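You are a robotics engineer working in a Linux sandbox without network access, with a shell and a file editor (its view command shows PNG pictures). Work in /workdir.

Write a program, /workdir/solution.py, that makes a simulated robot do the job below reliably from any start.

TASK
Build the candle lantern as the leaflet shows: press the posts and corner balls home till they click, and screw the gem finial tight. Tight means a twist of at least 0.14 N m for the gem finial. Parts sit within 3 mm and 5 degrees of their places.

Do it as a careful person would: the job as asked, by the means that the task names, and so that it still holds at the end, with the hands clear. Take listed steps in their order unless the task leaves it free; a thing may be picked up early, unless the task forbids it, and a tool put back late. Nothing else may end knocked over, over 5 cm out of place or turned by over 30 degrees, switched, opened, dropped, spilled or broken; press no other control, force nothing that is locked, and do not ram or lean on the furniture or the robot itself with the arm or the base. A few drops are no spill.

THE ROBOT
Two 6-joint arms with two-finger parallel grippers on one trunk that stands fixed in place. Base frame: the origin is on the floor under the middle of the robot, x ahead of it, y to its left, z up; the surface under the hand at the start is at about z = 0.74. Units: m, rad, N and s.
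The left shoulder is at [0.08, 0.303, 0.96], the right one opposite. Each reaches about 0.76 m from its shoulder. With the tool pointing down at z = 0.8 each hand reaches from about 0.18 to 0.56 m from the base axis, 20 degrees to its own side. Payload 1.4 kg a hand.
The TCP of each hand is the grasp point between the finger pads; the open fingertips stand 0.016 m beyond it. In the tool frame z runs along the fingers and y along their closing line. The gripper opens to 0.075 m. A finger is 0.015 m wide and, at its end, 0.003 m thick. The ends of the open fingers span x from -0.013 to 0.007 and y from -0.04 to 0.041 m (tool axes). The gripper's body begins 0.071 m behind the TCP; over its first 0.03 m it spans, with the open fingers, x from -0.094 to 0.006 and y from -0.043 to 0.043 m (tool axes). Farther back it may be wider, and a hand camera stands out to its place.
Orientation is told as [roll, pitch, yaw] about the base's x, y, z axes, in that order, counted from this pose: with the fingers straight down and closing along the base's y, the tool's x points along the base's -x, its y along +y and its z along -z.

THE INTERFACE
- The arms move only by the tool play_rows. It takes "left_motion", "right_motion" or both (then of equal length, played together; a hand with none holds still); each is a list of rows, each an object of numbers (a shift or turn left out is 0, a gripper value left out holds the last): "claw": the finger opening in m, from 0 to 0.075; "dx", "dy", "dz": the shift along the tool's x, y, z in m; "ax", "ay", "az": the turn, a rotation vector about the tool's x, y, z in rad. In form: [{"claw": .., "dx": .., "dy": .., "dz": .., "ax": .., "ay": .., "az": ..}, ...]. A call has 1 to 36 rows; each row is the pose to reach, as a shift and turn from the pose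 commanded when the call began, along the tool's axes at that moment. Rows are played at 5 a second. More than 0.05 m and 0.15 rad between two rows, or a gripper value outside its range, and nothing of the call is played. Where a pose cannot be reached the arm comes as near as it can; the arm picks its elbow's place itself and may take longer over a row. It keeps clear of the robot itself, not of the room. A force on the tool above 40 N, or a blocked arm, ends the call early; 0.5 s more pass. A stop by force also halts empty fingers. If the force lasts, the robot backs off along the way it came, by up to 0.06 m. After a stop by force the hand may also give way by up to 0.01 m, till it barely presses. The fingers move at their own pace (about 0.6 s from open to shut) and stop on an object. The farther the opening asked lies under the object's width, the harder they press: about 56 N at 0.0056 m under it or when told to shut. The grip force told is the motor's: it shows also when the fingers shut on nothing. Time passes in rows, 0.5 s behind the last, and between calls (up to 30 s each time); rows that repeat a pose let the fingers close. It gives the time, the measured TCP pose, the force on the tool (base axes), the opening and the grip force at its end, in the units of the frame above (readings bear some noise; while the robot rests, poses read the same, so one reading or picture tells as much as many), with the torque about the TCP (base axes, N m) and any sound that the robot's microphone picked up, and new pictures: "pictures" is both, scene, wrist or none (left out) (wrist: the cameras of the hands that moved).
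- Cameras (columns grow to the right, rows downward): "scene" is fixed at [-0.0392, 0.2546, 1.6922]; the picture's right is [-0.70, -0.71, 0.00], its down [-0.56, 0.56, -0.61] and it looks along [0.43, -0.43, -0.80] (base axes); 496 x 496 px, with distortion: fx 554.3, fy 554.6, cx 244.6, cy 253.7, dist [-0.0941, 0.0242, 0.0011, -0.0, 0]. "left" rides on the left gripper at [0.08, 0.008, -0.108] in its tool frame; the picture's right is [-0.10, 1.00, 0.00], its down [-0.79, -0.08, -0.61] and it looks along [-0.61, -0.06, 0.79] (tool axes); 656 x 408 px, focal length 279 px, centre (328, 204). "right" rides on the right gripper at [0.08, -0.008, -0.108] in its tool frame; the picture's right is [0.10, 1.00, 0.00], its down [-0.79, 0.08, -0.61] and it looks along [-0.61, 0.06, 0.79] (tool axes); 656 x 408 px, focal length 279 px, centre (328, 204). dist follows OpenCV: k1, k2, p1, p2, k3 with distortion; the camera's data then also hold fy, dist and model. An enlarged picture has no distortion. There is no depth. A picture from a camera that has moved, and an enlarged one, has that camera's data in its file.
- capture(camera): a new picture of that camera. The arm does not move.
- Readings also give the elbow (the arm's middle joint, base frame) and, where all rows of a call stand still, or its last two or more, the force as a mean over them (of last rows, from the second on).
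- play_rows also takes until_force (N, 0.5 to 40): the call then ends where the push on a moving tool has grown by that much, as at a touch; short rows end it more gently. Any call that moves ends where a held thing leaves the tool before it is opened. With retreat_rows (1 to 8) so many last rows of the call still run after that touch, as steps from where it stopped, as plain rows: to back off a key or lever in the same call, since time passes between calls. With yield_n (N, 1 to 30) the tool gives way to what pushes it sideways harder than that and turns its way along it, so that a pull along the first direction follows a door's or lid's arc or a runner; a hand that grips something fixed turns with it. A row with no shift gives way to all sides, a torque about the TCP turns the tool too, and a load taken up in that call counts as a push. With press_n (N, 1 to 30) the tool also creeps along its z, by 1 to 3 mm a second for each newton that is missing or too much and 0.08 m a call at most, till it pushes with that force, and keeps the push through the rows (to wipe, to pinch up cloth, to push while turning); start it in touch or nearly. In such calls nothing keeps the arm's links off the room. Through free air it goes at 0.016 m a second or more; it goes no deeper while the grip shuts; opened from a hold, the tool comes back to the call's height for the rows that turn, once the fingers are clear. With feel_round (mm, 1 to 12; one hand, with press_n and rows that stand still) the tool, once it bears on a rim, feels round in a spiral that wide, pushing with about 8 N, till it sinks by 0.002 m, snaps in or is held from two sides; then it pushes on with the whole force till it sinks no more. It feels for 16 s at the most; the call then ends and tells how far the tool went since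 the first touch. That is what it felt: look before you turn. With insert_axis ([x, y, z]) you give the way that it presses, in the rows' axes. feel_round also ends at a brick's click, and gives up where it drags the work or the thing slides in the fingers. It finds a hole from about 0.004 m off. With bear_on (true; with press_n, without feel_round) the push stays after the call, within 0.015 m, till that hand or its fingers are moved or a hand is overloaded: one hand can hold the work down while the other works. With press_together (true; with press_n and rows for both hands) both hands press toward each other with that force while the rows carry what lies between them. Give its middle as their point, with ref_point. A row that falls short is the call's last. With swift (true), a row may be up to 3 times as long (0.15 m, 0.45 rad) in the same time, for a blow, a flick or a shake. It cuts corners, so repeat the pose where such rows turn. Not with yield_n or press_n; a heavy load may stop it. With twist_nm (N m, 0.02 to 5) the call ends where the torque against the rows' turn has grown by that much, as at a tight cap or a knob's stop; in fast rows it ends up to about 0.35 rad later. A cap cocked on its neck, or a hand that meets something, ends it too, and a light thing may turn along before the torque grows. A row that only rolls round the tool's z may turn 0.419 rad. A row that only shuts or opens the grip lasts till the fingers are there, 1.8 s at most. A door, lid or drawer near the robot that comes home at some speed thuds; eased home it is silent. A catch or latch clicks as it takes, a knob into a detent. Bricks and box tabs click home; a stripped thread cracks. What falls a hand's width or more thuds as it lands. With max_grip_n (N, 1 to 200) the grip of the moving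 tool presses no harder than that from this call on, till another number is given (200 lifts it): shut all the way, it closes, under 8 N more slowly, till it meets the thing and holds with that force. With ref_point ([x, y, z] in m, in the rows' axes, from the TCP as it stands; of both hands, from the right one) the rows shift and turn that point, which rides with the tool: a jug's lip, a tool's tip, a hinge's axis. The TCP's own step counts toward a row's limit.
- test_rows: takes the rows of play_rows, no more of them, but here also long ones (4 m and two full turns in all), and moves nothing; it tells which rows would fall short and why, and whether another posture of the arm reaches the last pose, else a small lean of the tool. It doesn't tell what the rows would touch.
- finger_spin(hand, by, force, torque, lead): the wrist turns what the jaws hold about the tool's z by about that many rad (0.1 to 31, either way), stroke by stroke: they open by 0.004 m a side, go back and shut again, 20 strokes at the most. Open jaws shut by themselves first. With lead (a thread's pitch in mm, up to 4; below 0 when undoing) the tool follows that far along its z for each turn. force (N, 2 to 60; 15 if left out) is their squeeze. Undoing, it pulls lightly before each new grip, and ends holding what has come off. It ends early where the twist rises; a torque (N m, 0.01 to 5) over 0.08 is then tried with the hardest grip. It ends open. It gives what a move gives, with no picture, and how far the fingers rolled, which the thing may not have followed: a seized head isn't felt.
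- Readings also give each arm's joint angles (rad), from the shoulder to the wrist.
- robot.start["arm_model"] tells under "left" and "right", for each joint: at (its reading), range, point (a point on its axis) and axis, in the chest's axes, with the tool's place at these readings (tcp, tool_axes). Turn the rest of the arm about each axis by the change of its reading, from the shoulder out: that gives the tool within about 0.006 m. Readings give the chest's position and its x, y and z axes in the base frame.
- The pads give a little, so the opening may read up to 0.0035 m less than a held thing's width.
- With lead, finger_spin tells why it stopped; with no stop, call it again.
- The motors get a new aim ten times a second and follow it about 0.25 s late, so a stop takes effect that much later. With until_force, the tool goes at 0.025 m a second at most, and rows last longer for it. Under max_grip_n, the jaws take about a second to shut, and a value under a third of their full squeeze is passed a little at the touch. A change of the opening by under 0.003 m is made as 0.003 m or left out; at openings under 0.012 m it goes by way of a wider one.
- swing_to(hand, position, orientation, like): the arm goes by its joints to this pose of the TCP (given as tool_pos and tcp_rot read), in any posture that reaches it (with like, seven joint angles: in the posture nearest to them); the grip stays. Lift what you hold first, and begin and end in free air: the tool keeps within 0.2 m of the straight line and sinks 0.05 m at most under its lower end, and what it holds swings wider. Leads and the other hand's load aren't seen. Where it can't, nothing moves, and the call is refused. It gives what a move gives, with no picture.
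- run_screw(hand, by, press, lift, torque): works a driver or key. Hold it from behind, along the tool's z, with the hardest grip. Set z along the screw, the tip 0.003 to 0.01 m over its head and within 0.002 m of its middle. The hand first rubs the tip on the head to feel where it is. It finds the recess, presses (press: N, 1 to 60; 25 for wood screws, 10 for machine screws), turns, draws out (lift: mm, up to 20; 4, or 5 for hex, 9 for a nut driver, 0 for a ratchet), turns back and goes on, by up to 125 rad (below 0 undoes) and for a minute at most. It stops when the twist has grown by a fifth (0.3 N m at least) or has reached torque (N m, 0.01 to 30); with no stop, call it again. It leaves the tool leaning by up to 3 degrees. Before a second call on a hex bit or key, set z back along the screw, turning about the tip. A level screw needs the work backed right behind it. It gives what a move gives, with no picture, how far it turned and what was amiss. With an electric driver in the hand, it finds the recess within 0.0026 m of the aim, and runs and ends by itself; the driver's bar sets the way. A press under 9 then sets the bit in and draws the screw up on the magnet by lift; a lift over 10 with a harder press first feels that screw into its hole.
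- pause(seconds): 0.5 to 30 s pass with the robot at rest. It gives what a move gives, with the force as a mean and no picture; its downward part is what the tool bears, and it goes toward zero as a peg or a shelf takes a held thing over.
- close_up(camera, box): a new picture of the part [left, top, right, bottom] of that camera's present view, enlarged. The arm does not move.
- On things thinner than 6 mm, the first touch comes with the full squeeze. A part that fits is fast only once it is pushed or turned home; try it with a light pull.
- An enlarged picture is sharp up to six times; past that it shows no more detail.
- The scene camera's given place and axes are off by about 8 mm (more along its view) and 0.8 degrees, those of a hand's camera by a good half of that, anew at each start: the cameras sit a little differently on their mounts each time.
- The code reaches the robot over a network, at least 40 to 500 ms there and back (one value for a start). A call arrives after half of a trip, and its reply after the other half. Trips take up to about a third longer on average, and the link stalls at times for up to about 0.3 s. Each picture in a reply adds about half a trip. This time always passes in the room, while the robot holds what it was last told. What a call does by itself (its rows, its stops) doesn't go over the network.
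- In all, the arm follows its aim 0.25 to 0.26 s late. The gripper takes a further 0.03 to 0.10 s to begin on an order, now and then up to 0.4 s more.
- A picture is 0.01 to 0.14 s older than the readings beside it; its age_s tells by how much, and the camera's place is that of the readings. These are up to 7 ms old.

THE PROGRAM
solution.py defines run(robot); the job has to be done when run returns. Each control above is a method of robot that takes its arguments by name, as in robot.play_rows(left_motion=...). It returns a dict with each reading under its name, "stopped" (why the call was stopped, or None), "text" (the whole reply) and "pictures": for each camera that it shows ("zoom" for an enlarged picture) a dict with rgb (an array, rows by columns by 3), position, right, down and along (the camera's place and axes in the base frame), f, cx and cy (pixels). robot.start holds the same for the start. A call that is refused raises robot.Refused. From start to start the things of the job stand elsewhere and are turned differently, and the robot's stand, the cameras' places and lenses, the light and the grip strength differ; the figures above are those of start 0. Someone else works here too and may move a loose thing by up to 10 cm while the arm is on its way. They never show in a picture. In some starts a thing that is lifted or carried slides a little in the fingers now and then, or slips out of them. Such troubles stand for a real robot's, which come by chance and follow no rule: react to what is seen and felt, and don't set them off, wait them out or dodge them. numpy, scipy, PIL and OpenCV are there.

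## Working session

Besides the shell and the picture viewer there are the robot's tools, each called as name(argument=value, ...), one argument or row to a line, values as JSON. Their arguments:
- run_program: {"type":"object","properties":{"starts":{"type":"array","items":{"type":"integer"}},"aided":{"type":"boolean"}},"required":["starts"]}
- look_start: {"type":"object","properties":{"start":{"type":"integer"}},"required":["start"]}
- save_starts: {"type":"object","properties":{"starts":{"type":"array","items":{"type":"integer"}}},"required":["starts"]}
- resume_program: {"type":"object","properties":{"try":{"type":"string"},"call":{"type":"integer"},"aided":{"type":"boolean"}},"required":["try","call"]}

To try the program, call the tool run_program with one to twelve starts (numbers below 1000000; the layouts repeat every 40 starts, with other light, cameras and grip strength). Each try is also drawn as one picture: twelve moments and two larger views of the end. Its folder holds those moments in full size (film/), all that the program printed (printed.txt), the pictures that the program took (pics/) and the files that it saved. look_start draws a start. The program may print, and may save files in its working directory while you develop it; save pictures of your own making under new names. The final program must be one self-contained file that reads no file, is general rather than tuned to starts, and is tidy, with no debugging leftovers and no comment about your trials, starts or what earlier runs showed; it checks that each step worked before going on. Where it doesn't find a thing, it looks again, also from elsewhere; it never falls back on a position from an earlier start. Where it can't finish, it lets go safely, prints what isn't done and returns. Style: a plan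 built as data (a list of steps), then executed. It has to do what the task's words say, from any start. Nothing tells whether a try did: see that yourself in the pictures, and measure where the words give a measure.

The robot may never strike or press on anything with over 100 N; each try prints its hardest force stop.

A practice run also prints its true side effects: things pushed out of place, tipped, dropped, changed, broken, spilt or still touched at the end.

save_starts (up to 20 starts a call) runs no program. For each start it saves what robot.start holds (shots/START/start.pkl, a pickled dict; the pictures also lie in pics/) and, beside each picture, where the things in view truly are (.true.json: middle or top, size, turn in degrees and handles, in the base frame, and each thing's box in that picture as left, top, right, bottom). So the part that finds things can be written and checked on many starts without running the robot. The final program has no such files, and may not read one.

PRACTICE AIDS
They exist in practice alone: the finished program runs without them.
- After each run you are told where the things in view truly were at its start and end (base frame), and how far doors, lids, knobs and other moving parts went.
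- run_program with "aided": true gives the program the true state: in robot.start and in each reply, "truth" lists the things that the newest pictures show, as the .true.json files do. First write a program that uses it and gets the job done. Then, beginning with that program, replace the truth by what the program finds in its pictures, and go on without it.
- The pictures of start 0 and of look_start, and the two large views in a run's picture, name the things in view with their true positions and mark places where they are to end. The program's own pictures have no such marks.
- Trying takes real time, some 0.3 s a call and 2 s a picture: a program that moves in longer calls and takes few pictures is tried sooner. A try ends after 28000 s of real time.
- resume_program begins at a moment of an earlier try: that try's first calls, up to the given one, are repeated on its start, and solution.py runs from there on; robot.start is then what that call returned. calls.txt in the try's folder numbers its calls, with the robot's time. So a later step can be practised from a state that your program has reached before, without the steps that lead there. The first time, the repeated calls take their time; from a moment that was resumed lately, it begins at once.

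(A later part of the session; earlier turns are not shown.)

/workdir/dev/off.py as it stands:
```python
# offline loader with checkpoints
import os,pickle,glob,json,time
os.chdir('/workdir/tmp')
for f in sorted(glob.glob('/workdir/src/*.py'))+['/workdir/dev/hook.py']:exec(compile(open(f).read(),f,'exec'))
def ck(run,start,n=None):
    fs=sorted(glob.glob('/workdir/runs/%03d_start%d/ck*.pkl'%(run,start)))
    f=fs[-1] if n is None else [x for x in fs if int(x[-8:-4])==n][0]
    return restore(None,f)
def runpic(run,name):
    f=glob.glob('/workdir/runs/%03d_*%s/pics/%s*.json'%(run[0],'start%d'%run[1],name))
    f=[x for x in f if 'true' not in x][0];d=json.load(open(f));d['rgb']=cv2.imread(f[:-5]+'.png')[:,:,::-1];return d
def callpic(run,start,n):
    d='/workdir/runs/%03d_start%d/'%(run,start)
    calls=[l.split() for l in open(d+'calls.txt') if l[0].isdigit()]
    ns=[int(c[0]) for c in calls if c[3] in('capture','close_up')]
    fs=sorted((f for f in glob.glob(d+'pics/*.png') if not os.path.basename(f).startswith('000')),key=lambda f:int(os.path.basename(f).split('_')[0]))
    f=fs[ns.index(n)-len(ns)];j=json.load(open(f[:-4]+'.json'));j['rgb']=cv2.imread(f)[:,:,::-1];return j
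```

```bash
cd /workdir && sed -n 178,325p src/k_skills.py; cat > tmp/v1.py <<'E'
exec(open('/workdir/dev/off.py').read())
for n in (428,437,441,443,447,456,457,458,465,472,480):
    j=callpic(53,30,n);print(n,j.get('camera',j.get('name')),np.round(j['position'],3),'along',np.round(j['along'],2),'down',np.round(j['down'],2))
print({k:v for k,v in j.items() if k!='rgb'})
E
python tmp/v1.py
```

```text
            raise Trouble(f"there is no place to put the {part.name} down")
        self.travel(arm, choice.tools[0])
        self.check_hold(arm)
        fitting = Fitting(arm, self.belief, choice.details)
        self.steer(arm, fitting.tool(14 * MM), fitting.point(), (4, 4, 4))
        if abs(self.lower(fitting, -10 * MM, (0, 0), 0)) < 12 * MM:
            part.expect(self.belief, nudged(part.pose(), fitting.miss() * (0, 0, -1, 0, 0, 0)), [1, 1, 1.5 * MM, 1, 1, 1])
        there = pose(fitting.miss()[:3] * (1, 1, 0)) @ fitting.seat
        self.let_go(arm)
        part.put(self.belief, there, *((2 * ON_TABLE, ON_TABLE) if kind in FLAT else (spread(3 * MM, 4 * DEG), LOOSE)))
        return self.look(arm, [part])[part] or self.lose(part)

    def meet(self, giver, options, costs):
        """Brings the held part to where the other hand can come to one of the options, and tells which."""
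        choice = self.choose(meetings(self.room(), giver, self.other(giver), options, costs, self.rng), 10)
        if not choice:
            raise Trouble(f"the hands cannot meet at the {giver.held.name}")
        self.travel(giver, choice.tools[0])
        self.check_hold(giver)
        return choice.details

    def offers(self, giver, values):
        """The grasps in which the other hand could take the held part, and the cost of going on in that way."""
        part, kind = giver.held, giver.held.kind
        square = yawed(0 if kind.spins else math.atan2(*part.T[1, :2]))
        options = (inv(square) @ kind.turns[:, None] @ kind.grasps).reshape(-1, 4, 4)
        costs = np.tile(values + awkwardness(kind) + HAND_OVER, len(kind.turns))
        usable = costs < NEVER
        costs[usable] += crowding(kind, inv(part.T), options[usable])
        return options, costs

    def hand_over(self, giver, options, costs):
        """Passes the held part to the other hand."""
        taker, part, kind = self.other(giver), giver.held, giver.held.kind
        grasp = self.meet(giver, options, costs)
        grasp = self.approach(taker, part, grasp, GAPE)
        distance = standoff(kind, inv(part.T))
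        self.close(taker, part, grasp)
        giver.held = None
        giver.grip(kind.width + GAPE)
        giver.glide(backed(distance)(giver.pose()), 8 * MM)
        self.look(giver, [part])
        self.check_hold(taker)

    def inspect(self, arm):
        """Shows the underside of the held part to the other hand's camera."""
        viewer, part = self.other(arm), arm.held
        ways = itertools.product(np.arange(0, 2 * math.pi, 0.5), (0.45, 0.65))
        options = np.array([backed(0.04)(tool_pose((0, 0, 0), yaw, math.pi - tilt)) for yaw, tilt in ways])
        option = self.meet(arm, options, crowding(part.kind, inv(part.T), options))
        self.travel(viewer, part.pose() @ option, 30 * MM)
        self.look(viewer, [part])
        if unsure(part):
            if len(self.shunned) % 3 == 2:
                self.put_down(arm)
            raise Trouble(f"the hole of the {part.name} does not show")

    def routes(self, kind, seat, without, roundabout=True):
        """For each arm and grasp, the cost of getting a part into its seat from there; roundabout, also by way of the
        table or the other hand. Gives also the places on the table, each with the cost of going on from there."""
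        room, places = self.room(without=without), []
        own = values = {arm: place_costs(room, arm, kind, seat @ kind.turns, kind.grasps, kind.entry + SPARE).min(0)
                        for arm in self.arms}
        if roundabout:
            for place in stands(room, self.arms, self.front, kind, np.eye(4)) if kind.stands and kind is not PLINTH else ():
                places.append((place, REGRASP + min((pick_costs(room, arm, kind, place) + own[arm]).min() for arm in self.arms)))
            for arm, (place, further) in itertools.product(self.arms, places):
                own[arm] = np.minimum(own[arm], place_costs(room, arm, kind, place @ kind.turns, kind.grasps).min(0) + further)
            for _ in range(2):
                values = {arm: np.minimum(own[arm], (pair_costs(kind) + values[self.other(arm)]).min(1)) for arm in self.arms}
        return values, places

    def fetch(self, parts, seat):
        """Picks up the one of the parts that is easiest to bring into the seat."""
        kind = parts[0].kind
        for part in parts:
            self.settle(part)
        for roundabout, gapes, slants, leeway, most in (
                (False, [GAPE], kind.slants, 0, REGRASP + 6), (True, [GAPE], kind.slants, 0, 30),
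                (True, [GAPE, SLACK], kind.slants, 0, NEVER), (True, [GAPE, SLACK], {*kind.slants, -10, 10}, 3 * MM, NEVER)):
            values, choices = self.routes(kind, seat, parts, roundabout)[0], []
            for part in parts:
                room, T = self.room(without=[part]), part.pose()
                room.leeway = leeway
                for arm, gape, slant in itertools.product(self.arms, gapes, slants):
                    costs = pick_costs(room, arm, kind, T, gape, slant) + np.minimum(values[arm], 60) + 3 * (gape < GAPE)
                    for k, g in zip(*cheapest(costs, 150, most)):
                        grasp = kind.turns[k] @ kind.grasps[g]
                        tool = T @ kind.slanted(grasp, slant)
                        choices.append(Choice(costs[k, g], arm, [backed(standoff(kind, grasp))(tool), tool],
                                              (part, grasp, gape, slant)))
            choice = self.choose(choices)
            if choice:
                log("FETCH", choice.details[0].name, choice.arm.name, "cost %.1f" % choice.cost, "tilt %.0f" % (math.acos(-choice.tools[1][2, 2]) / DEG), choice.details[1][:3, 3] / MM, "slant", choice.details[3])
                return self.pick(choice.arm, *choice.details)
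        self.lose(parts[0], "is where no hand can take it")

    def regrasp(self, arm, seat, direct):
        """Passes the held part on, or stands it on the table, if that costs less than going to the seat as it is held."""
        values, places = self.routes(arm.held.kind, seat, ())
        options, costs = self.offers(arm, values[self.other(arm)])
        ways = self.ways_down(arm, places)
        down = min([way.cost for way in ways], default=NEVER)
        log("REGRASP direct %.1f down %.1f over %.1f" % (direct, down, costs.min()), arm.held.T[:3, 2])
        if direct <= min(down, costs.min(), NEVER - 1):
            return False
        if costs.min() < min(down, NEVER):
            self.hand_over(arm, options, costs)
        else:
            self.put_down(arm, ways if down < NEVER else None)
        return True


# ---------------------------------------------------------------------------
# Putting the lantern together
# ---------------------------------------------------------------------------

THREAD, PITCH = 6 * MM, 1 * MM      # of the stud that takes the finial
DOUBT = 1.0 * MM                    # beyond this, one camera does not tell well enough how a part stands to its seat
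TWIST = 0.17                        # N m; tight is 0.14


class Builder(Handler):
    def __init__(self, robot):
        super().__init__(robot)
        self.seated, self.clicked, self.targets, self.bearing, self.resisted = {}, set(), [], 4.0, False

    def watch(self, fitting):
        """Has the free hand's camera look on from the side; tells whether it has newly come to do so."""
        arm, part, entry = fitting.arm, fitting.part, fitting.entry
        if fitting.watched:
            return False
        fitting.watched = True
        viewer = self.other(arm)
        points = np.vstack([moved(fitting.tool(height) @ part.T, skin(part.kind)[:8]) for height in (entry + 6 * MM, entry / 2)])
        rooms = [self.room(viewer, other_at=fitting.tool(height)) for height in (entry + HOVER, 0)]
        facing = part.pose()[:3, 1] if part.kind.deep else unit(arm.pose()[:3, 1] * (1, 1, 0))
        screens = [arm, *(body for body in self.seated.values() if body.kind.deep and body.parent)]
        for T in lookouts(rooms, viewer, points, facing, [(screen.shape, screen.pose()) for screen in screens], self.rng):
            if viewer.reaches([T]):
                self.travel(viewer, T, None if viewer.opening < 20 * MM else 14 * MM)
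                self.aim = arm.chain, arm.pose()
                if arm.reaches([fitting.tool(entry / 2), fitting.tool(-4 * MM)]):
                    fitting.viewers.append(viewer)
                    return True
        self.park(viewer)
        return False

428 None [0.37 0.41 1.01] along [ 0.07 -0.18 -0.98] down [ 0.05  0.98 -0.18]
437 None [0.36 0.37 1.  ] along [ 0.11 -0.18 -0.98] down [ 0.07  0.98 -0.17]
441 None [0.31 0.1  1.15] along [ 0.93  0.22 -0.29] down [-0.06  0.87  0.48]
443 None [ 0.39 -0.08  1.05] along [0.19 0.95 0.24] down [-0.9   0.07  0.43]
447 None [ 0.4  -0.07  1.05] along [0.19 0.95 0.23] down [-0.9   0.07  0.43]
456 None [0.27 0.11 1.17] along [ 0.93  0.22 -0.29] down [-0.06  0.88  0.48]
457 None [ 0.43 -0.04  1.05] along [0.19 0.95 0.24] down [-0.9   0.07  0.43]
458 None [ 0.43 -0.04  1.05] along [0.19 0.95 0.24] down [-0.9   0.07  0.43]
465 None [ 0.39 -0.12  1.02] along [ 0.39  0.78 -0.49] down [0.2  0.45 0.87]
472 None [0.26 0.23 0.86] along [ 0.06 -0.98  0.16] down [0.06 0.17 0.98]
480 None [0.33 0.14 1.08] along [ 0.11 -0.66 -0.74] down [ 0.13 -0.73  0.67]
{'position': [0.3339, 0.1389, 1.0782], 'right': [0.9847, 0.1742, -0.0034], 'down': [0.1311, -0.7279, 0.673], 'along': [0.1148, -0.6632, -0.7396], 'f': 279.2, 'cx': 328.0, 'cy': 204.0, 'age_s': 0.093}
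```

```bash
cd /workdir && awk '$1>=385 && $1<=428' runs/053_start30/calls.txt | tr '\n' ';'; cat > tmp/v1.py <<'E'
exec(open('/workdir/dev/off.py').read())
calls=[l.split() for l in open('/workdir/runs/053_start30/calls.txt') if l[0].isdigit()]
for c in calls:
  n=int(c[0])
  if 385<=n<=430 and c[3] in('capture','close_up'):
    j=callpic(53,30,n);a,d=np.array(j['along']),np.array(j['down']);print(n,np.round(j['position'],3),'along',np.round(j['along'],2),'down',np.round(j['down'],2),'f %.0f'%j['f'])
a=cv2.imread('/workdir/runs/053_start30/film/07_638s.png');b=cv2.imread('/workdir/runs/053_start30/film/08_751s.png');cv2.imwrite('/workdir/tmp/b.png',np.hstack([a,b]))
E
python tmp/v1.py
```

```text
385 579.9 s close_up;386 580.6 s close_up;387 581.4 s test_rows;388 586.2 s play_rows;389 586.5 s capture;390 587.1 s close_up;391 587.8 s close_up;392 589.5 s play_rows;393 589.8 s close_up;394 590.4 s close_up;395 592.5 s play_rows;396 593.6 s play_rows;397 594.8 s play_rows;398 595.7 s play_rows;399 597.1 s play_rows;400 599.1 s play_rows;401 599.4 s close_up;402 600.0 s close_up;403 600.9 s test_rows;404 605.5 s play_rows;405 605.7 s close_up;406 606.3 s close_up;407 608.3 s play_rows;408 608.6 s close_up;409 609.2 s close_up;410 611.0 s play_rows;411 614.4 s play_rows;412 614.7 s close_up;413 615.2 s close_up;414 616.9 s play_rows;415 619.3 s play_rows;416 619.6 s close_up;417 620.4 s close_up;418 628.2 s play_rows;419 628.5 s test_rows;420 635.9 s play_rows;421 637.7 s play_rows;422 639.3 s play_rows;423 640.7 s play_rows;424 648.3 s play_rows;425 649.7 s play_rows;426 650.0 s test_rows;427 653.0 s play_rows;428 653.2 s close_up;385 [0.43 0.16 1.  ] along [-0.37 -0.49 -0.79] down [-0.46 -0.64  0.61] f 686
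386 [0.43 0.16 1.  ] along [-0.37 -0.49 -0.79] down [-0.46 -0.64  0.61] f 1130
389 [0.45 0.2  0.97] along [ 0.88 -0.06 -0.47] down [ 0.46 -0.08  0.88] f 279
390 [0.45 0.21 0.97] along [ 0.88 -0.06 -0.47] down [ 0.46 -0.08  0.88] f 781
391 [0.45 0.21 0.97] along [ 0.88 -0.06 -0.47] down [ 0.46 -0.08  0.88] f 712
393 [0.45 0.21 0.95] along [ 0.88 -0.04 -0.48] down [ 0.47 -0.08  0.88] f 726
394 [0.45 0.21 0.95] along [ 0.88 -0.04 -0.48] down [ 0.47 -0.08  0.88] f 712
401 [0.47 0.21 0.94] along [ 0.87 -0.05 -0.49] down [ 0.48 -0.09  0.87] f 576
402 [0.47 0.21 0.94] along [ 0.87 -0.05 -0.49] down [ 0.48 -0.09  0.87] f 572
405 [0.23 0.07 0.94] along [ 0.73 -0.5  -0.48] down [ 0.36 -0.32  0.88] f 571
406 [0.23 0.07 0.94] along [ 0.73 -0.5  -0.48] down [ 0.36 -0.32  0.88] f 644
408 [0.23 0.07 0.92] along [ 0.72 -0.49 -0.49] down [ 0.37 -0.33  0.87] f 571
409 [0.23 0.07 0.92] along [ 0.72 -0.49 -0.49] down [ 0.37 -0.33  0.87] f 602
412 [0.23 0.07 0.91] along [ 0.72 -0.48 -0.49] down [ 0.38 -0.32  0.87] f 571
413 [0.23 0.07 0.91] along [ 0.72 -0.48 -0.49] down [ 0.38 -0.32  0.87] f 614
416 [0.22 0.08 0.96] along [ 0.72 -0.49 -0.49] down [ 0.38 -0.32  0.87] f 650
417 [0.22 0.08 0.96] along [ 0.72 -0.49 -0.49] down [ 0.38 -0.32  0.87] f 756
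428 [0.37 0.41 1.01] along [ 0.07 -0.18 -0.98] down [ 0.05  0.98 -0.18] f 472
429 [0.37 0.41 1.01] along [ 0.07 -0.18 -0.98] down [ 0.05  0.98 -0.18] f 642
430 [0.37 0.41 1.01] along [ 0.07 -0.18 -0.98] down [ 0.05  0.98 -0.18] f 720
```

View /workdir/tmp/b.png

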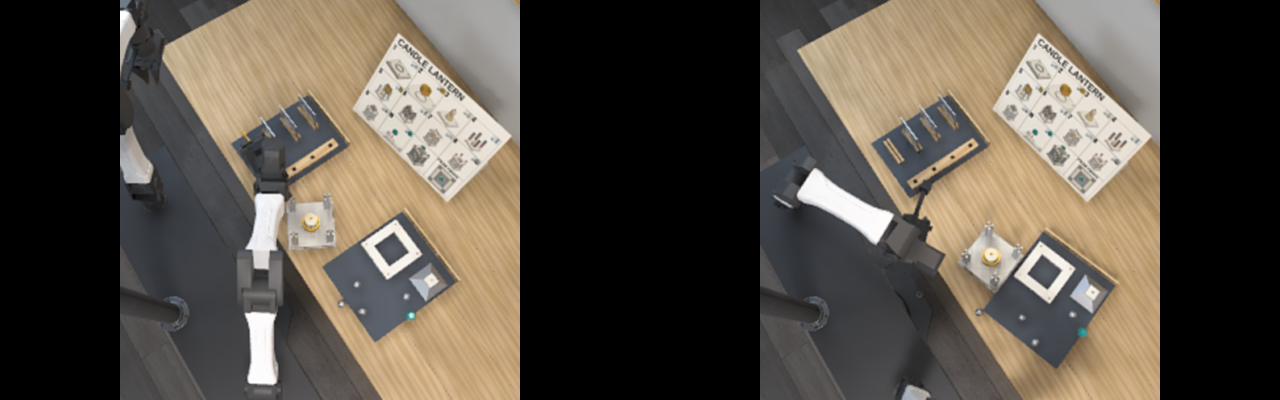

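```bash
cd /workdir && cat > solution.py <<'E'
def run(robot):
    print(robot.start["text"][:1100])
    robot.capture(camera="scene")
E
```

```text
(no output)
```

resume_program(
  try="053_start30",
  call=423,
)

```text
start 30: the program ran to its end; ended at 641 s after 1 calls; force stops 0; side effects: lantern post2 is still touched; picture: runs/055_start30/film.png
truly, at the start (base frame, m): lantern plinth middle [0.483, 0.028, 0.753], turned -131.0 degrees; mirror pane middle [0.379, 0.316, 0.797], turned -88.0 degrees; lattice pane middle [0.447, 0.318, 0.797], turned -88.0 degrees; lattice pane middle [0.515, 0.321, 0.797], turned -88.0 degrees; lattice pane middle [0.583, 0.323, 0.797], turned -88.0 degrees; candle cup middle [0.381, -0.135, 0.76], turned 54.0 degrees; battery candle middle [0.379, -0.323, 0.781], turned -163.0 degrees; top frame middle [0.558, -0.165, 0.759], turned -89.0 degrees; lantern roof middle [0.591, -0.302, 0.774], turned -89.0 degrees; grooved post middle [0.385, 0.196, 0.808], turned -88.0 degrees; grooved post middle [0.453, 0.198, 0.808], turned -88.0 degrees; grooved post middle [0.521, 0.201, 0.808], turned -88.0 degrees; grooved post middle [0.589, 0.203, 0.808], turned -88.0 degrees; gem finial middle [0.492, -0.35, 0.76], turned -124.0 degrees; corner ball middle [0.385, -0.265, 0.758], turned 82.0 degrees; corner ball middle [0.415, -0.194, 0.758], turned 3.0 degrees
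truly, at the end (base frame, m): lantern plinth middle [0.403, 0.026, 0.757], turned -119.0 degrees; mirror pane middle [0.379, 0.316, 0.797], turned -88.0 degrees; lattice pane middle [0.447, 0.318, 0.797], turned -88.0 degrees; lattice pane middle [0.515, 0.321, 0.797], turned -88.0 degrees; lattice pane middle [0.583, 0.323, 0.797], turned -88.0 degrees; candle cup middle [0.404, 0.028, 0.775], turned 39.0 degrees; battery candle middle [0.405, 0.03, 0.801], turned 64.0 degrees; top frame middle [0.558, -0.165, 0.759], turned -89.0 degrees; lantern roof middle [0.591, -0.302, 0.774], turned -89.0 degrees; grooved post middle [0.472, 0.048, 0.808], turned -119.0 degrees; grooved post middle [0.424, -0.039, 0.814], turned -119.0 degrees; grooved post middle [0.385, 0.097, 0.808], turned 61.0 degrees; grooved post middle [0.336, 0.01, 0.814], turned -119.0 degrees; gem finial middle [0.492, -0.35, 0.76], turned -124.0 degrees; corner ball middle [0.385, -0.265, 0.758], turned 82.0 degrees; corner ball middle [0.415, -0.194, 0.758], turned 3.0 degrees
t: 640.7
left_tool_pos: [0.2279, 0.5435, 1.0053]
left_tcp_rot: [0.009, 0.002, 0.869]
left_force: [0.3, -1.0, -0.8]
left_torque: [0.04, 0.0, 0.04]
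left_opening: 0.0252
left_finger_force: 0.0
left_joint angles: [-0.949, 0.267, 0.0, 1.421, 1.454, 1.58, -0.08]
left_elbow: [0.1121, 0.373, 1.215]
right_tool_pos: [0.3799, 0.2576, 0.8921]
right_tcp_rot: [-0.017, -1.091, 1.527]
right_force: [-1.4, 1.5, 15.0]
right_torque: [-2.45, 0.07, -0.6]
right_opening: 0.017
right_finger_force: 0.0
right_joint angles: [0.944, 0.906, 0.0, 1.213, 0.003, 1.077, -0.293]
right_elbow: [0.1931, -0.1152, 1.1229]
right joints allow a turn about the tool's z of: [2.443, -1.745]
chest position: [-0.0004, -0.0001, 0.9601]
chest axes: [[1.0, 0.0, 0.0003], [0.0, 1.0, 0.0001], [-0.0003, -0.0001, 1.0]]
```

resume_program(
  try="053_start30",
  call=424,
)

```text
start 30: the program ran to its end; ended at 649 s after 1 calls; force stops 0; side effects: none; picture: runs/056_start30/film.png
truly, at the start (base frame, m): lantern plinth middle [0.483, 0.028, 0.753], turned -131.0 degrees; mirror pane middle [0.379, 0.316, 0.797], turned -88.0 degrees; lattice pane middle [0.447, 0.318, 0.797], turned -88.0 degrees; lattice pane middle [0.515, 0.321, 0.797], turned -88.0 degrees; lattice pane middle [0.583, 0.323, 0.797], turned -88.0 degrees; candle cup middle [0.381, -0.135, 0.76], turned 54.0 degrees; battery candle middle [0.379, -0.323, 0.781], turned -163.0 degrees; top frame middle [0.558, -0.165, 0.759], turned -89.0 degrees; lantern roof middle [0.591, -0.302, 0.774], turned -89.0 degrees; grooved post middle [0.385, 0.196, 0.808], turned -88.0 degrees; grooved post middle [0.453, 0.198, 0.808], turned -88.0 degrees; grooved post middle [0.521, 0.201, 0.808], turned -88.0 degrees; grooved post middle [0.589, 0.203, 0.808], turned -88.0 degrees; gem finial middle [0.492, -0.35, 0.76], turned -124.0 degrees; corner ball middle [0.385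, -0.265, 0.758], turned 82.0 degrees; corner ball middle [0.415, -0.194, 0.758], turned 3.0 degrees
truly, at the end (base frame, m): lantern plinth middle [0.443, -0.124, 0.756], turned -162.0 degrees; mirror pane middle [0.379, 0.316, 0.797], turned -88.0 degrees; lattice pane middle [0.447, 0.318, 0.797], turned -88.0 degrees; lattice pane middle [0.515, 0.321, 0.797], turned -88.0 degrees; lattice pane middle [0.583, 0.323, 0.797], turned -88.0 degrees; candle cup middle [0.442, -0.122, 0.775], turned -6.0 degrees; battery candle middle [0.442, -0.121, 0.8], turned 19.0 degrees; top frame middle [0.55, -0.241, 0.759], turned -72.0 degrees; lantern roof middle [0.621, -0.362, 0.774], turned -72.0 degrees; grooved post middle [0.505, -0.154, 0.813], turned -163.0 degrees; grooved post middle [0.41, -0.184, 0.813], turned -162.0 degrees; grooved post middle [0.475, -0.059, 0.808], turned 17.0 degrees; grooved post middle [0.379, -0.089, 0.808], turned -162.0 degrees; gem finial middle [0.54, -0.436, 0.76], turned -108.0 degrees; corner ball middle [0.412, -0.384, 0.758], turned 98.0 degrees; corner ball middle [0.422, -0.308, 0.758], turned 20.0 degrees
t: 648.3
left_tool_pos: [0.2279, 0.5437, 1.0053]
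left_tcp_rot: [0.009, 0.002, 0.869]
left_force: [0.3, -1.1, -0.7]
left_torque: [0.04, 0.0, 0.04]
left_opening: 0.0252
left_finger_force: 0.0
left_joint angles: [-0.951, 0.267, 0.0, 1.421, 1.454, 1.58, -0.082]
left_elbow: [0.1121, 0.373, 1.215]
right_tool_pos: [0.2427, -0.5448, 1.0191]
right_tcp_rot: [-0.11, -0.026, -0.928]
right_force: [0.8, -0.1, -1.4]
right_torque: [-0.04, -0.1, 0.03]
right_opening: 0.017
right_finger_force: 0.0
right_joint angles: [-0.878, 0.293, 0.0, 1.332, 1.497, 1.681, 0.052]
right_elbow: [0.1221, -0.3742, 1.2129]
right joints allow a turn about the tool's z of: [2.094, -2.094]
chest position: [-0.0001, 0.0, 0.9601]
chest axes: [[1.0, 0.0, 0.0], [0.0, 1.0, 0.0], [0.0, 0.0, 1.0]]
```

```bash
cd /workdir && cat src/j_grasps.py; sed -n '/^FINGER/,/^def hand_hull/p' src/*.py | head -60; grep -n "def hand_hull" -A12 src/*.py; ls runs/055_start30/pics runs/055_start30/film
```

```text
# ---------------------------------------------------------------------------
# Choosing grasps
# ---------------------------------------------------------------------------

GAPE = 13 * MM          # the fingers open this much wider than a part to take it
SLACK = 7 * MM          # and this much to let it go
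HOVER = 18 * MM         # a part is brought this high over the mouth of its seat
SPARE = 4 * MM          # and a grasp is chosen so that it could be brought this much higher
HAND_OVER = 6.0         # what passing a part to the other hand costs
REGRASP = 4.0           # what standing it on the table to take it anew costs
FIRST_TURN = 40 * DEG
TIPS = 6 * MM           # the opening at which the fingertips press on a part
FINGERTIP = np.array([-0.5, 0, 15.7]) * MM


def standoff(kind, grasp):
    """How far back from a grasp the fingers are well clear of the part."""
    return float(np.clip(FINGER[0, 0] * MM - moved(inv(grasp), kind.corners)[:, 2].min() + 18 * MM, 35 * MM, 70 * MM))


def cheapest(costs, count, limit):
    """The indices, axis by axis, of at most so many of the least costs under the limit."""
    return np.unravel_index(np.argsort(costs, axis=None)[:min(count, (costs < limit).sum())], costs.shape)


def steepness(tools):
    return (np.arccos(np.clip(-tools[..., 2, 2], -1, 1)) / 0.65) ** 2


def spheres_at(opening):
    return hand_spheres(round(min(opening, WIDEST) / MM))


def jaws(kind, gape):
    """Spheres for the hand, both while it holds a part and when it is opened by the gape."""
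    shut = spheres_at(kind.width - MM)
    return np.vstack([spheres_at(kind.width + gape), shut[shut[:, 2] > 0]])


@functools.lru_cache(maxsize=None)
def awkwardness(kind, slant=0):
    """The cost of each grasp by itself: only the fingers' pads may touch the part."""
    opening = round((kind.width + SLACK) / MM) + 3 * bool(slant)
    spheres = hand_spheres(opening)
    free = [min((kind.shape.distance(moved(grasp, spheres[:, :3])) - spheres[:, 3]).min(),
                hand_hull(opening).distance(moved(inv(grasp), skin(kind))).min())
            for grasp in kind.slanted(kind.grasps, slant)]
    return np.where(np.array(free) > 0.3 * MM, kind.awkward + bool(slant) + (slant / 4.5) ** 2, NEVER)


def crowding(kind, grasp, others):
    """The cost of a second hand at each of the other grasps while one holds the part; either may open and back off."""
    hull, facing = hand_hull(round(kind.width / MM - 1)), inv(grasp) @ others
    free = np.where(facing[:, 2, 2] < 0.4, 1.0, 0.0)
    for gape, back in ((-MM, 0), (GAPE, 0), (GAPE / 2, 0), (GAPE, 10 * MM)):
        spheres = (spheres_at(kind.width + gape) - (0, 0, back, 0)).astype(np.float32)
        for ways in (facing, np.linalg.inv(facing)):
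            clear = free > MM
            points = spheres[:, :3] @ ways[clear, :3, :3].transpose(0, 2, 1) + ways[clear, None, :3, 3]
            apart = hull.distance(points.reshape(-1, 3)).reshape(-1, len(spheres)) - spheres[:, 3]
            free[clear] = np.minimum(free[clear], apart.min(1))
    return np.where(free > MM, 14 * MM / (np.abs(free) + 0.5 * MM), NEVER)


@functools.lru_cache(maxsize=None)
def pair_costs(kind):
    """For each two grasps, the cost of passing the part from the first to the second."""
    usable = np.flatnonzero(awkwardness(kind) < NEVER)
    turns = kind.turns[::max(1, len(kind.turns) // 4)]
    costs = np.full((len(kind.grasps),) * 2, NEVER)
    for first in usable:
        seconds = usable[usable >= first]
        costs[first, seconds] = costs[seconds, first] = crowding(
            kind, kind.grasps[first], (turns[:, None] @ kind.grasps[seconds]).reshape(-1, 4, 4)).reshape(len(turns), -1).min(0)
    return costs + awkwardness(kind) + HAND_OVER


def pick_costs(room, arm, kind, place, gape=GAPE, slant=0):
    """By turn and grasp, in a room without the part."""
    tools = place @ kind.turns[:, None] @ kind.slanted(kind.grasps, slant)
    blind = room.blind((backed(0.03)(tools) @ arm.camera.T)[..., :3, 3], tools[..., :3, 3])
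    costs = room.costs(arm.chain, tools, jaws(kind, gape), [backed(0.05), lifted(0.035)])
    return costs + steepness(tools) + awkwardness(kind, slant) + 4 * blind


def place_costs(room, arm, kind, seats, grasps, entry=None):
    """By seat and grasp; the finial must also be turned a little at once, to take the thread."""
    tools, entry = raised(seats, kind.drop)[:, None] @ grasps, entry or kind.entry
    lifts = [lifted(entry + HOVER), backed(0.035)]
    if kind is FINIAL:
        lifts.append(lambda T: swivelled(-FIRST_TURN, seats[0, :3, 3]) @ T)
    blind = room.blind((lifts[0](tools) @ arm.camera.T)[..., :3, 3], raised(seats, entry)[:, None, :3, 3])
    return room.costs(arm.chain, tools, jaws(kind, SLACK), lifts) + steepness(tools) + 2 * blind


def stands(room, arms, front, kind, attitude):
    """A few poses on level, free ground, within easy reach, for a part that is turned like attitude."""
    T = pose(R=attitude[:3, :3]) @ pose(-kind.middle)
    points = moved(T, kind.corners)
    radius = np.linalg.norm(points[:, :2], axis=1).max()
    disc = np.array([turn(UP * 2.4 * k) @ X * radius * math.sqrt(k / 80) for k in range(81)])
    spots = TABLE_SPOTS[TABLE_SPOTS[:, 0] > max(front + radius + 0.03, 0.24)] * (1, 1, 0)
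    ground = room.heights(spots[:, None] + disc)
    spots[:, 2] = ground[:, 0, 0] - points[:, 2].min()
    level = (ground[..., 4].max(1) - ground[..., 0].min(1) < MM) & (ground[:, 0, 0] < TABLE + MAT + MM)
    costs = sum(((np.linalg.norm((spots - arm.chain.base)[:, :2], axis=1) - 0.32) / 0.12) ** 2 for arm in arms)
    costs, found = costs + 30 * (ground[..., -1].max(1) - ground[:, 0, 0]) + NEVER * ~level, []
    while len(found) < 4 and costs.min() < NEVER:
        found.append(pose(spots[costs.argmin()]) @ T)
        costs += NEVER * (np.linalg.norm(spots - spots[costs.argmin()], axis=1) < 0.07)
    return found


def pokes(room, arm, top):
    """Choices for pressing down on a point with the tips of the empty fingers."""
    ways = itertools.product(np.arange(24) * 15 * DEG, np.arange(-3, 4) * 10 * DEG)
    tools = np.array([tool_pose(top, yaw, tilt) @ pose(-FINGERTIP) for yaw, tilt in ways])
    costs = room.costs(arm.chain, raised(tools, 5 * MM), spheres_at(TIPS), [lifted(0.03)]) + 3 * steepness(tools)
    return [Choice(cost, arm, [raised(T, 0.03), T], None) for cost, T in zip(costs, tools)]


def strokes(room, arm, part):
    """Choices of a grasp from which a part can be turned clockwise, and of how far."""
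    kind, notch = part.kind, 15 * DEG
    grasps = np.array([yawed(-k * notch) for k in range(24)])[:, None] @ kind.grasps
    tools = part.pose() @ grasps
    costs = room.costs(arm.chain, tools, jaws(kind, GAPE), [backed(0.04)]) + steepness(tools) + awkwardness(kind)
    found = []
    for first, grasp in itertools.product(range(0, 24, 24 // kind.spins), range(len(kind.grasps))):
        way = np.roll(costs[:, grasp], -first)[:17]
        for count in range(2, np.argmax(np.r_[way, NEVER] >= NEVER)):
            poses = np.roll(tools[:, grasp], -first, axis=0)[:count + 1]
            found.append(Choice(way[:count + 1].mean() - 0.4 * count, arm, poses, (grasps[first, grasp], count * notch)))
    return found


def meetings(room, giver, taker, options, costs, rng):
    """Choices of a place in the air where the taker can come to one of the options."""
    part, count = giver.held, 8000
    places = np.tile(np.eye(4), (count, 1, 1))
    places[:, :3, :3] = Rotation.random(count, rng).as_matrix()
    places[:, :3, 3] = rng.uniform((0.24, -0.14, 0.93), (0.44, 0.14, 1.1), (count, 3))
    tools = places @ pose(-part.kind.pad)
    keep = (giver.chain.solve(tools)[1] > 0.15) & (tools[:, 2, 2] < 0.3)
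    places, best = tools[keep] @ part.T, np.argsort(costs)[:40]
    best = best[costs[best] < NEVER]
    reached = np.minimum(*(taker.chain.solve(way(places[:, None] @ options[best]))[1] for way in (backed(0), backed(0.045))))
    rough = np.where(reached > 0.12, costs[best] + 0.012 / np.maximum(reached, 0.1) ** 2 + 4 * places[:, 2:3, 3], NEVER)
    where, which = cheapest(rough, 400, NEVER)
    total = (costs[best[which]] + room.costs(giver.chain, places[where] @ inv(part.T), giver.spheres(), least=15 * MM)
             + room.costs(taker.chain, places[where] @ options[best[which]], spheres_at(part.kind.width + GAPE),
                          [backed(0.045)], 15 * MM))
    return [Choice(cost, giver, [places[at] @ inv(part.T)], options[best[k]]) for cost, at, k in zip(total, where, which)]


def lookouts(rooms, arm, points, facing, screens, rng):
    """Tool poses from which the arm's camera sees the points, if it can along facing and past the screens (shape,
    pose), the best first."""
    count, camera, middle = 6000, arm.camera, points.mean(0)
    spots = camera.lens.rays(rng.uniform((90, 70), (570, 320), (count, 2))) * rng.uniform(0.19, 0.36, (count, 1))
    tools = np.tile(np.eye(4), (count, 1, 1))
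    angles = rng.uniform((-0.9, -1.7, -3.2), (0.9, 1.7, 3.2), (count, 3))
    tools[:, :3, :3] = Rotation.from_euler("xyz", angles).as_matrix() @ FINGERS_DOWN
    tools[:, :3, 3] = middle - np.einsum("nij,nj->ni", tools[:, :3, :3], moved(camera.T, spots))
    tools = tools[(arm.chain.solve(tools)[1] > 0.15) & (np.minimum(tools, tools @ camera.T)[:, 0, 3] > 0.14)]
    eyes = (tools @ camera.T)[:, :3, 3]
    costs = (12 * (1 - camera.covers(tools, points).mean(1)) + 6 * (1 - np.abs(unit(eyes - middle) @ facing))
             + 8 * np.linalg.norm(eyes - middle, axis=1) + 6 * rooms[0].blind(eyes, middle))
    best = np.argsort(costs)[:150]
    costs = costs[best] + sum(room.costs(arm.chain, tools[best], spheres_at(14 * MM), least=19 * MM) for room in rooms) / 2
    for shape, place in screens:
        costs += [6 * shape.hides(moved(inv(place), eye), moved(inv(place), points)).mean() for eye in eyes[best]]
    log("LOOKOUTS", len(tools), np.sort(costs)[:4])
    return [tools[best[k]] for k in np.argsort(costs)[:6] if costs[k] < 14]
FINGERS_DOWN = np.diag([-1.0, 1.0, -1.0])


def unit(v):
    v = np.asarray(v, float)
    return v / np.maximum(np.linalg.norm(v, axis=-1, keepdims=True), 1e-12)


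def turn(vector):
    return cv2.Rodrigues(np.asarray(vector, float))[0]


def turn_of(R):
    return Rotation.from_matrix(R).as_rotvec()


def pose(p=(0, 0, 0), R=None):
    T = np.eye(4)
    T[:3, 3] = p
    if R is not None:
        T[:3, :3] = R
    return T


def yawed(angle):
    return pose(R=turn(UP * angle))


def inv(T):
    return pose(-T[:3, :3].T @ T[:3, 3], T[:3, :3].T)


def moved(T, points):
    return np.asarray(points, float) @ T[:3, :3].T + T[:3, 3]


def raised(T, height):
    return pose(UP * height) @ T


def lifted(height):
    return lambda T: raised(T, height)


def backed(distance):
    """Takes tool poses back along their own z."""
    return lambda T: T @ pose((0, 0, -distance))


def swivelled(angle, point):
    """A turn of the room about the vertical through a point."""
    return pose(point) @ yawed(angle) @ pose(-np.asarray(point))


def nudged(T, step):
    """T shifted by step[:3] and turned by step[3:] about its own origin, in the outer axes."""
    return pose(T[:3, 3] + step[:3], turn(step[3:]) @ T[:3, :3])


def gap(A, B):
src/c_parts.py:125:def hand_hull(opening):
src/c_parts.py-126-    """The gripper with its camera, at an opening in whole mm."""
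src/c_parts.py-127-    s = Shape().add(hand_shape(10 * opening), np.eye(4))
src/c_parts.py-128-    return s.solid(box_corners((64, 104), (-22, 22), (-134, -92))).solid(box_corners((-10, 70), (-10, 10), (-140, -110)))
src/c_parts.py-129-
src/c_parts.py-130-
src/c_parts.py-131-# Colours as ranges of warmth, (red - blue) / (red + blue), and of brightness relative to the table.
src/c_parts.py-132-TEAL, GOLD, SLATE = (-1, -0.25, 0.15, 9), (0.36, 1, 0.2, 9), (-0.3, 0.04, 0.2, 0.95)
src/c_parts.py-133-PALE, GREY, TOP = (-0.12, 0.16, 0.66, 9), (-0.15, 0.15, 0.3, 9), (0.03, 1, 0.65, 9)
src/c_parts.py-134-
src/c_parts.py-135-
src/c_parts.py-136-class Kind:
src/c_parts.py-137-    """spins: how many turns about z look the same (0: round). rests: the tilt, height and roll of each way that it
runs/055_start30/film:
00_0s.png
01_32s.png
02_66s.png
03_90s.png
04_115s.png
05_176s.png
06_219s.png
07_300s.png
08_375s.png
09_464s.png
10_638s.png
11_641s.png

runs/055_start30/pics:
473_scene.json
473_scene.png
```

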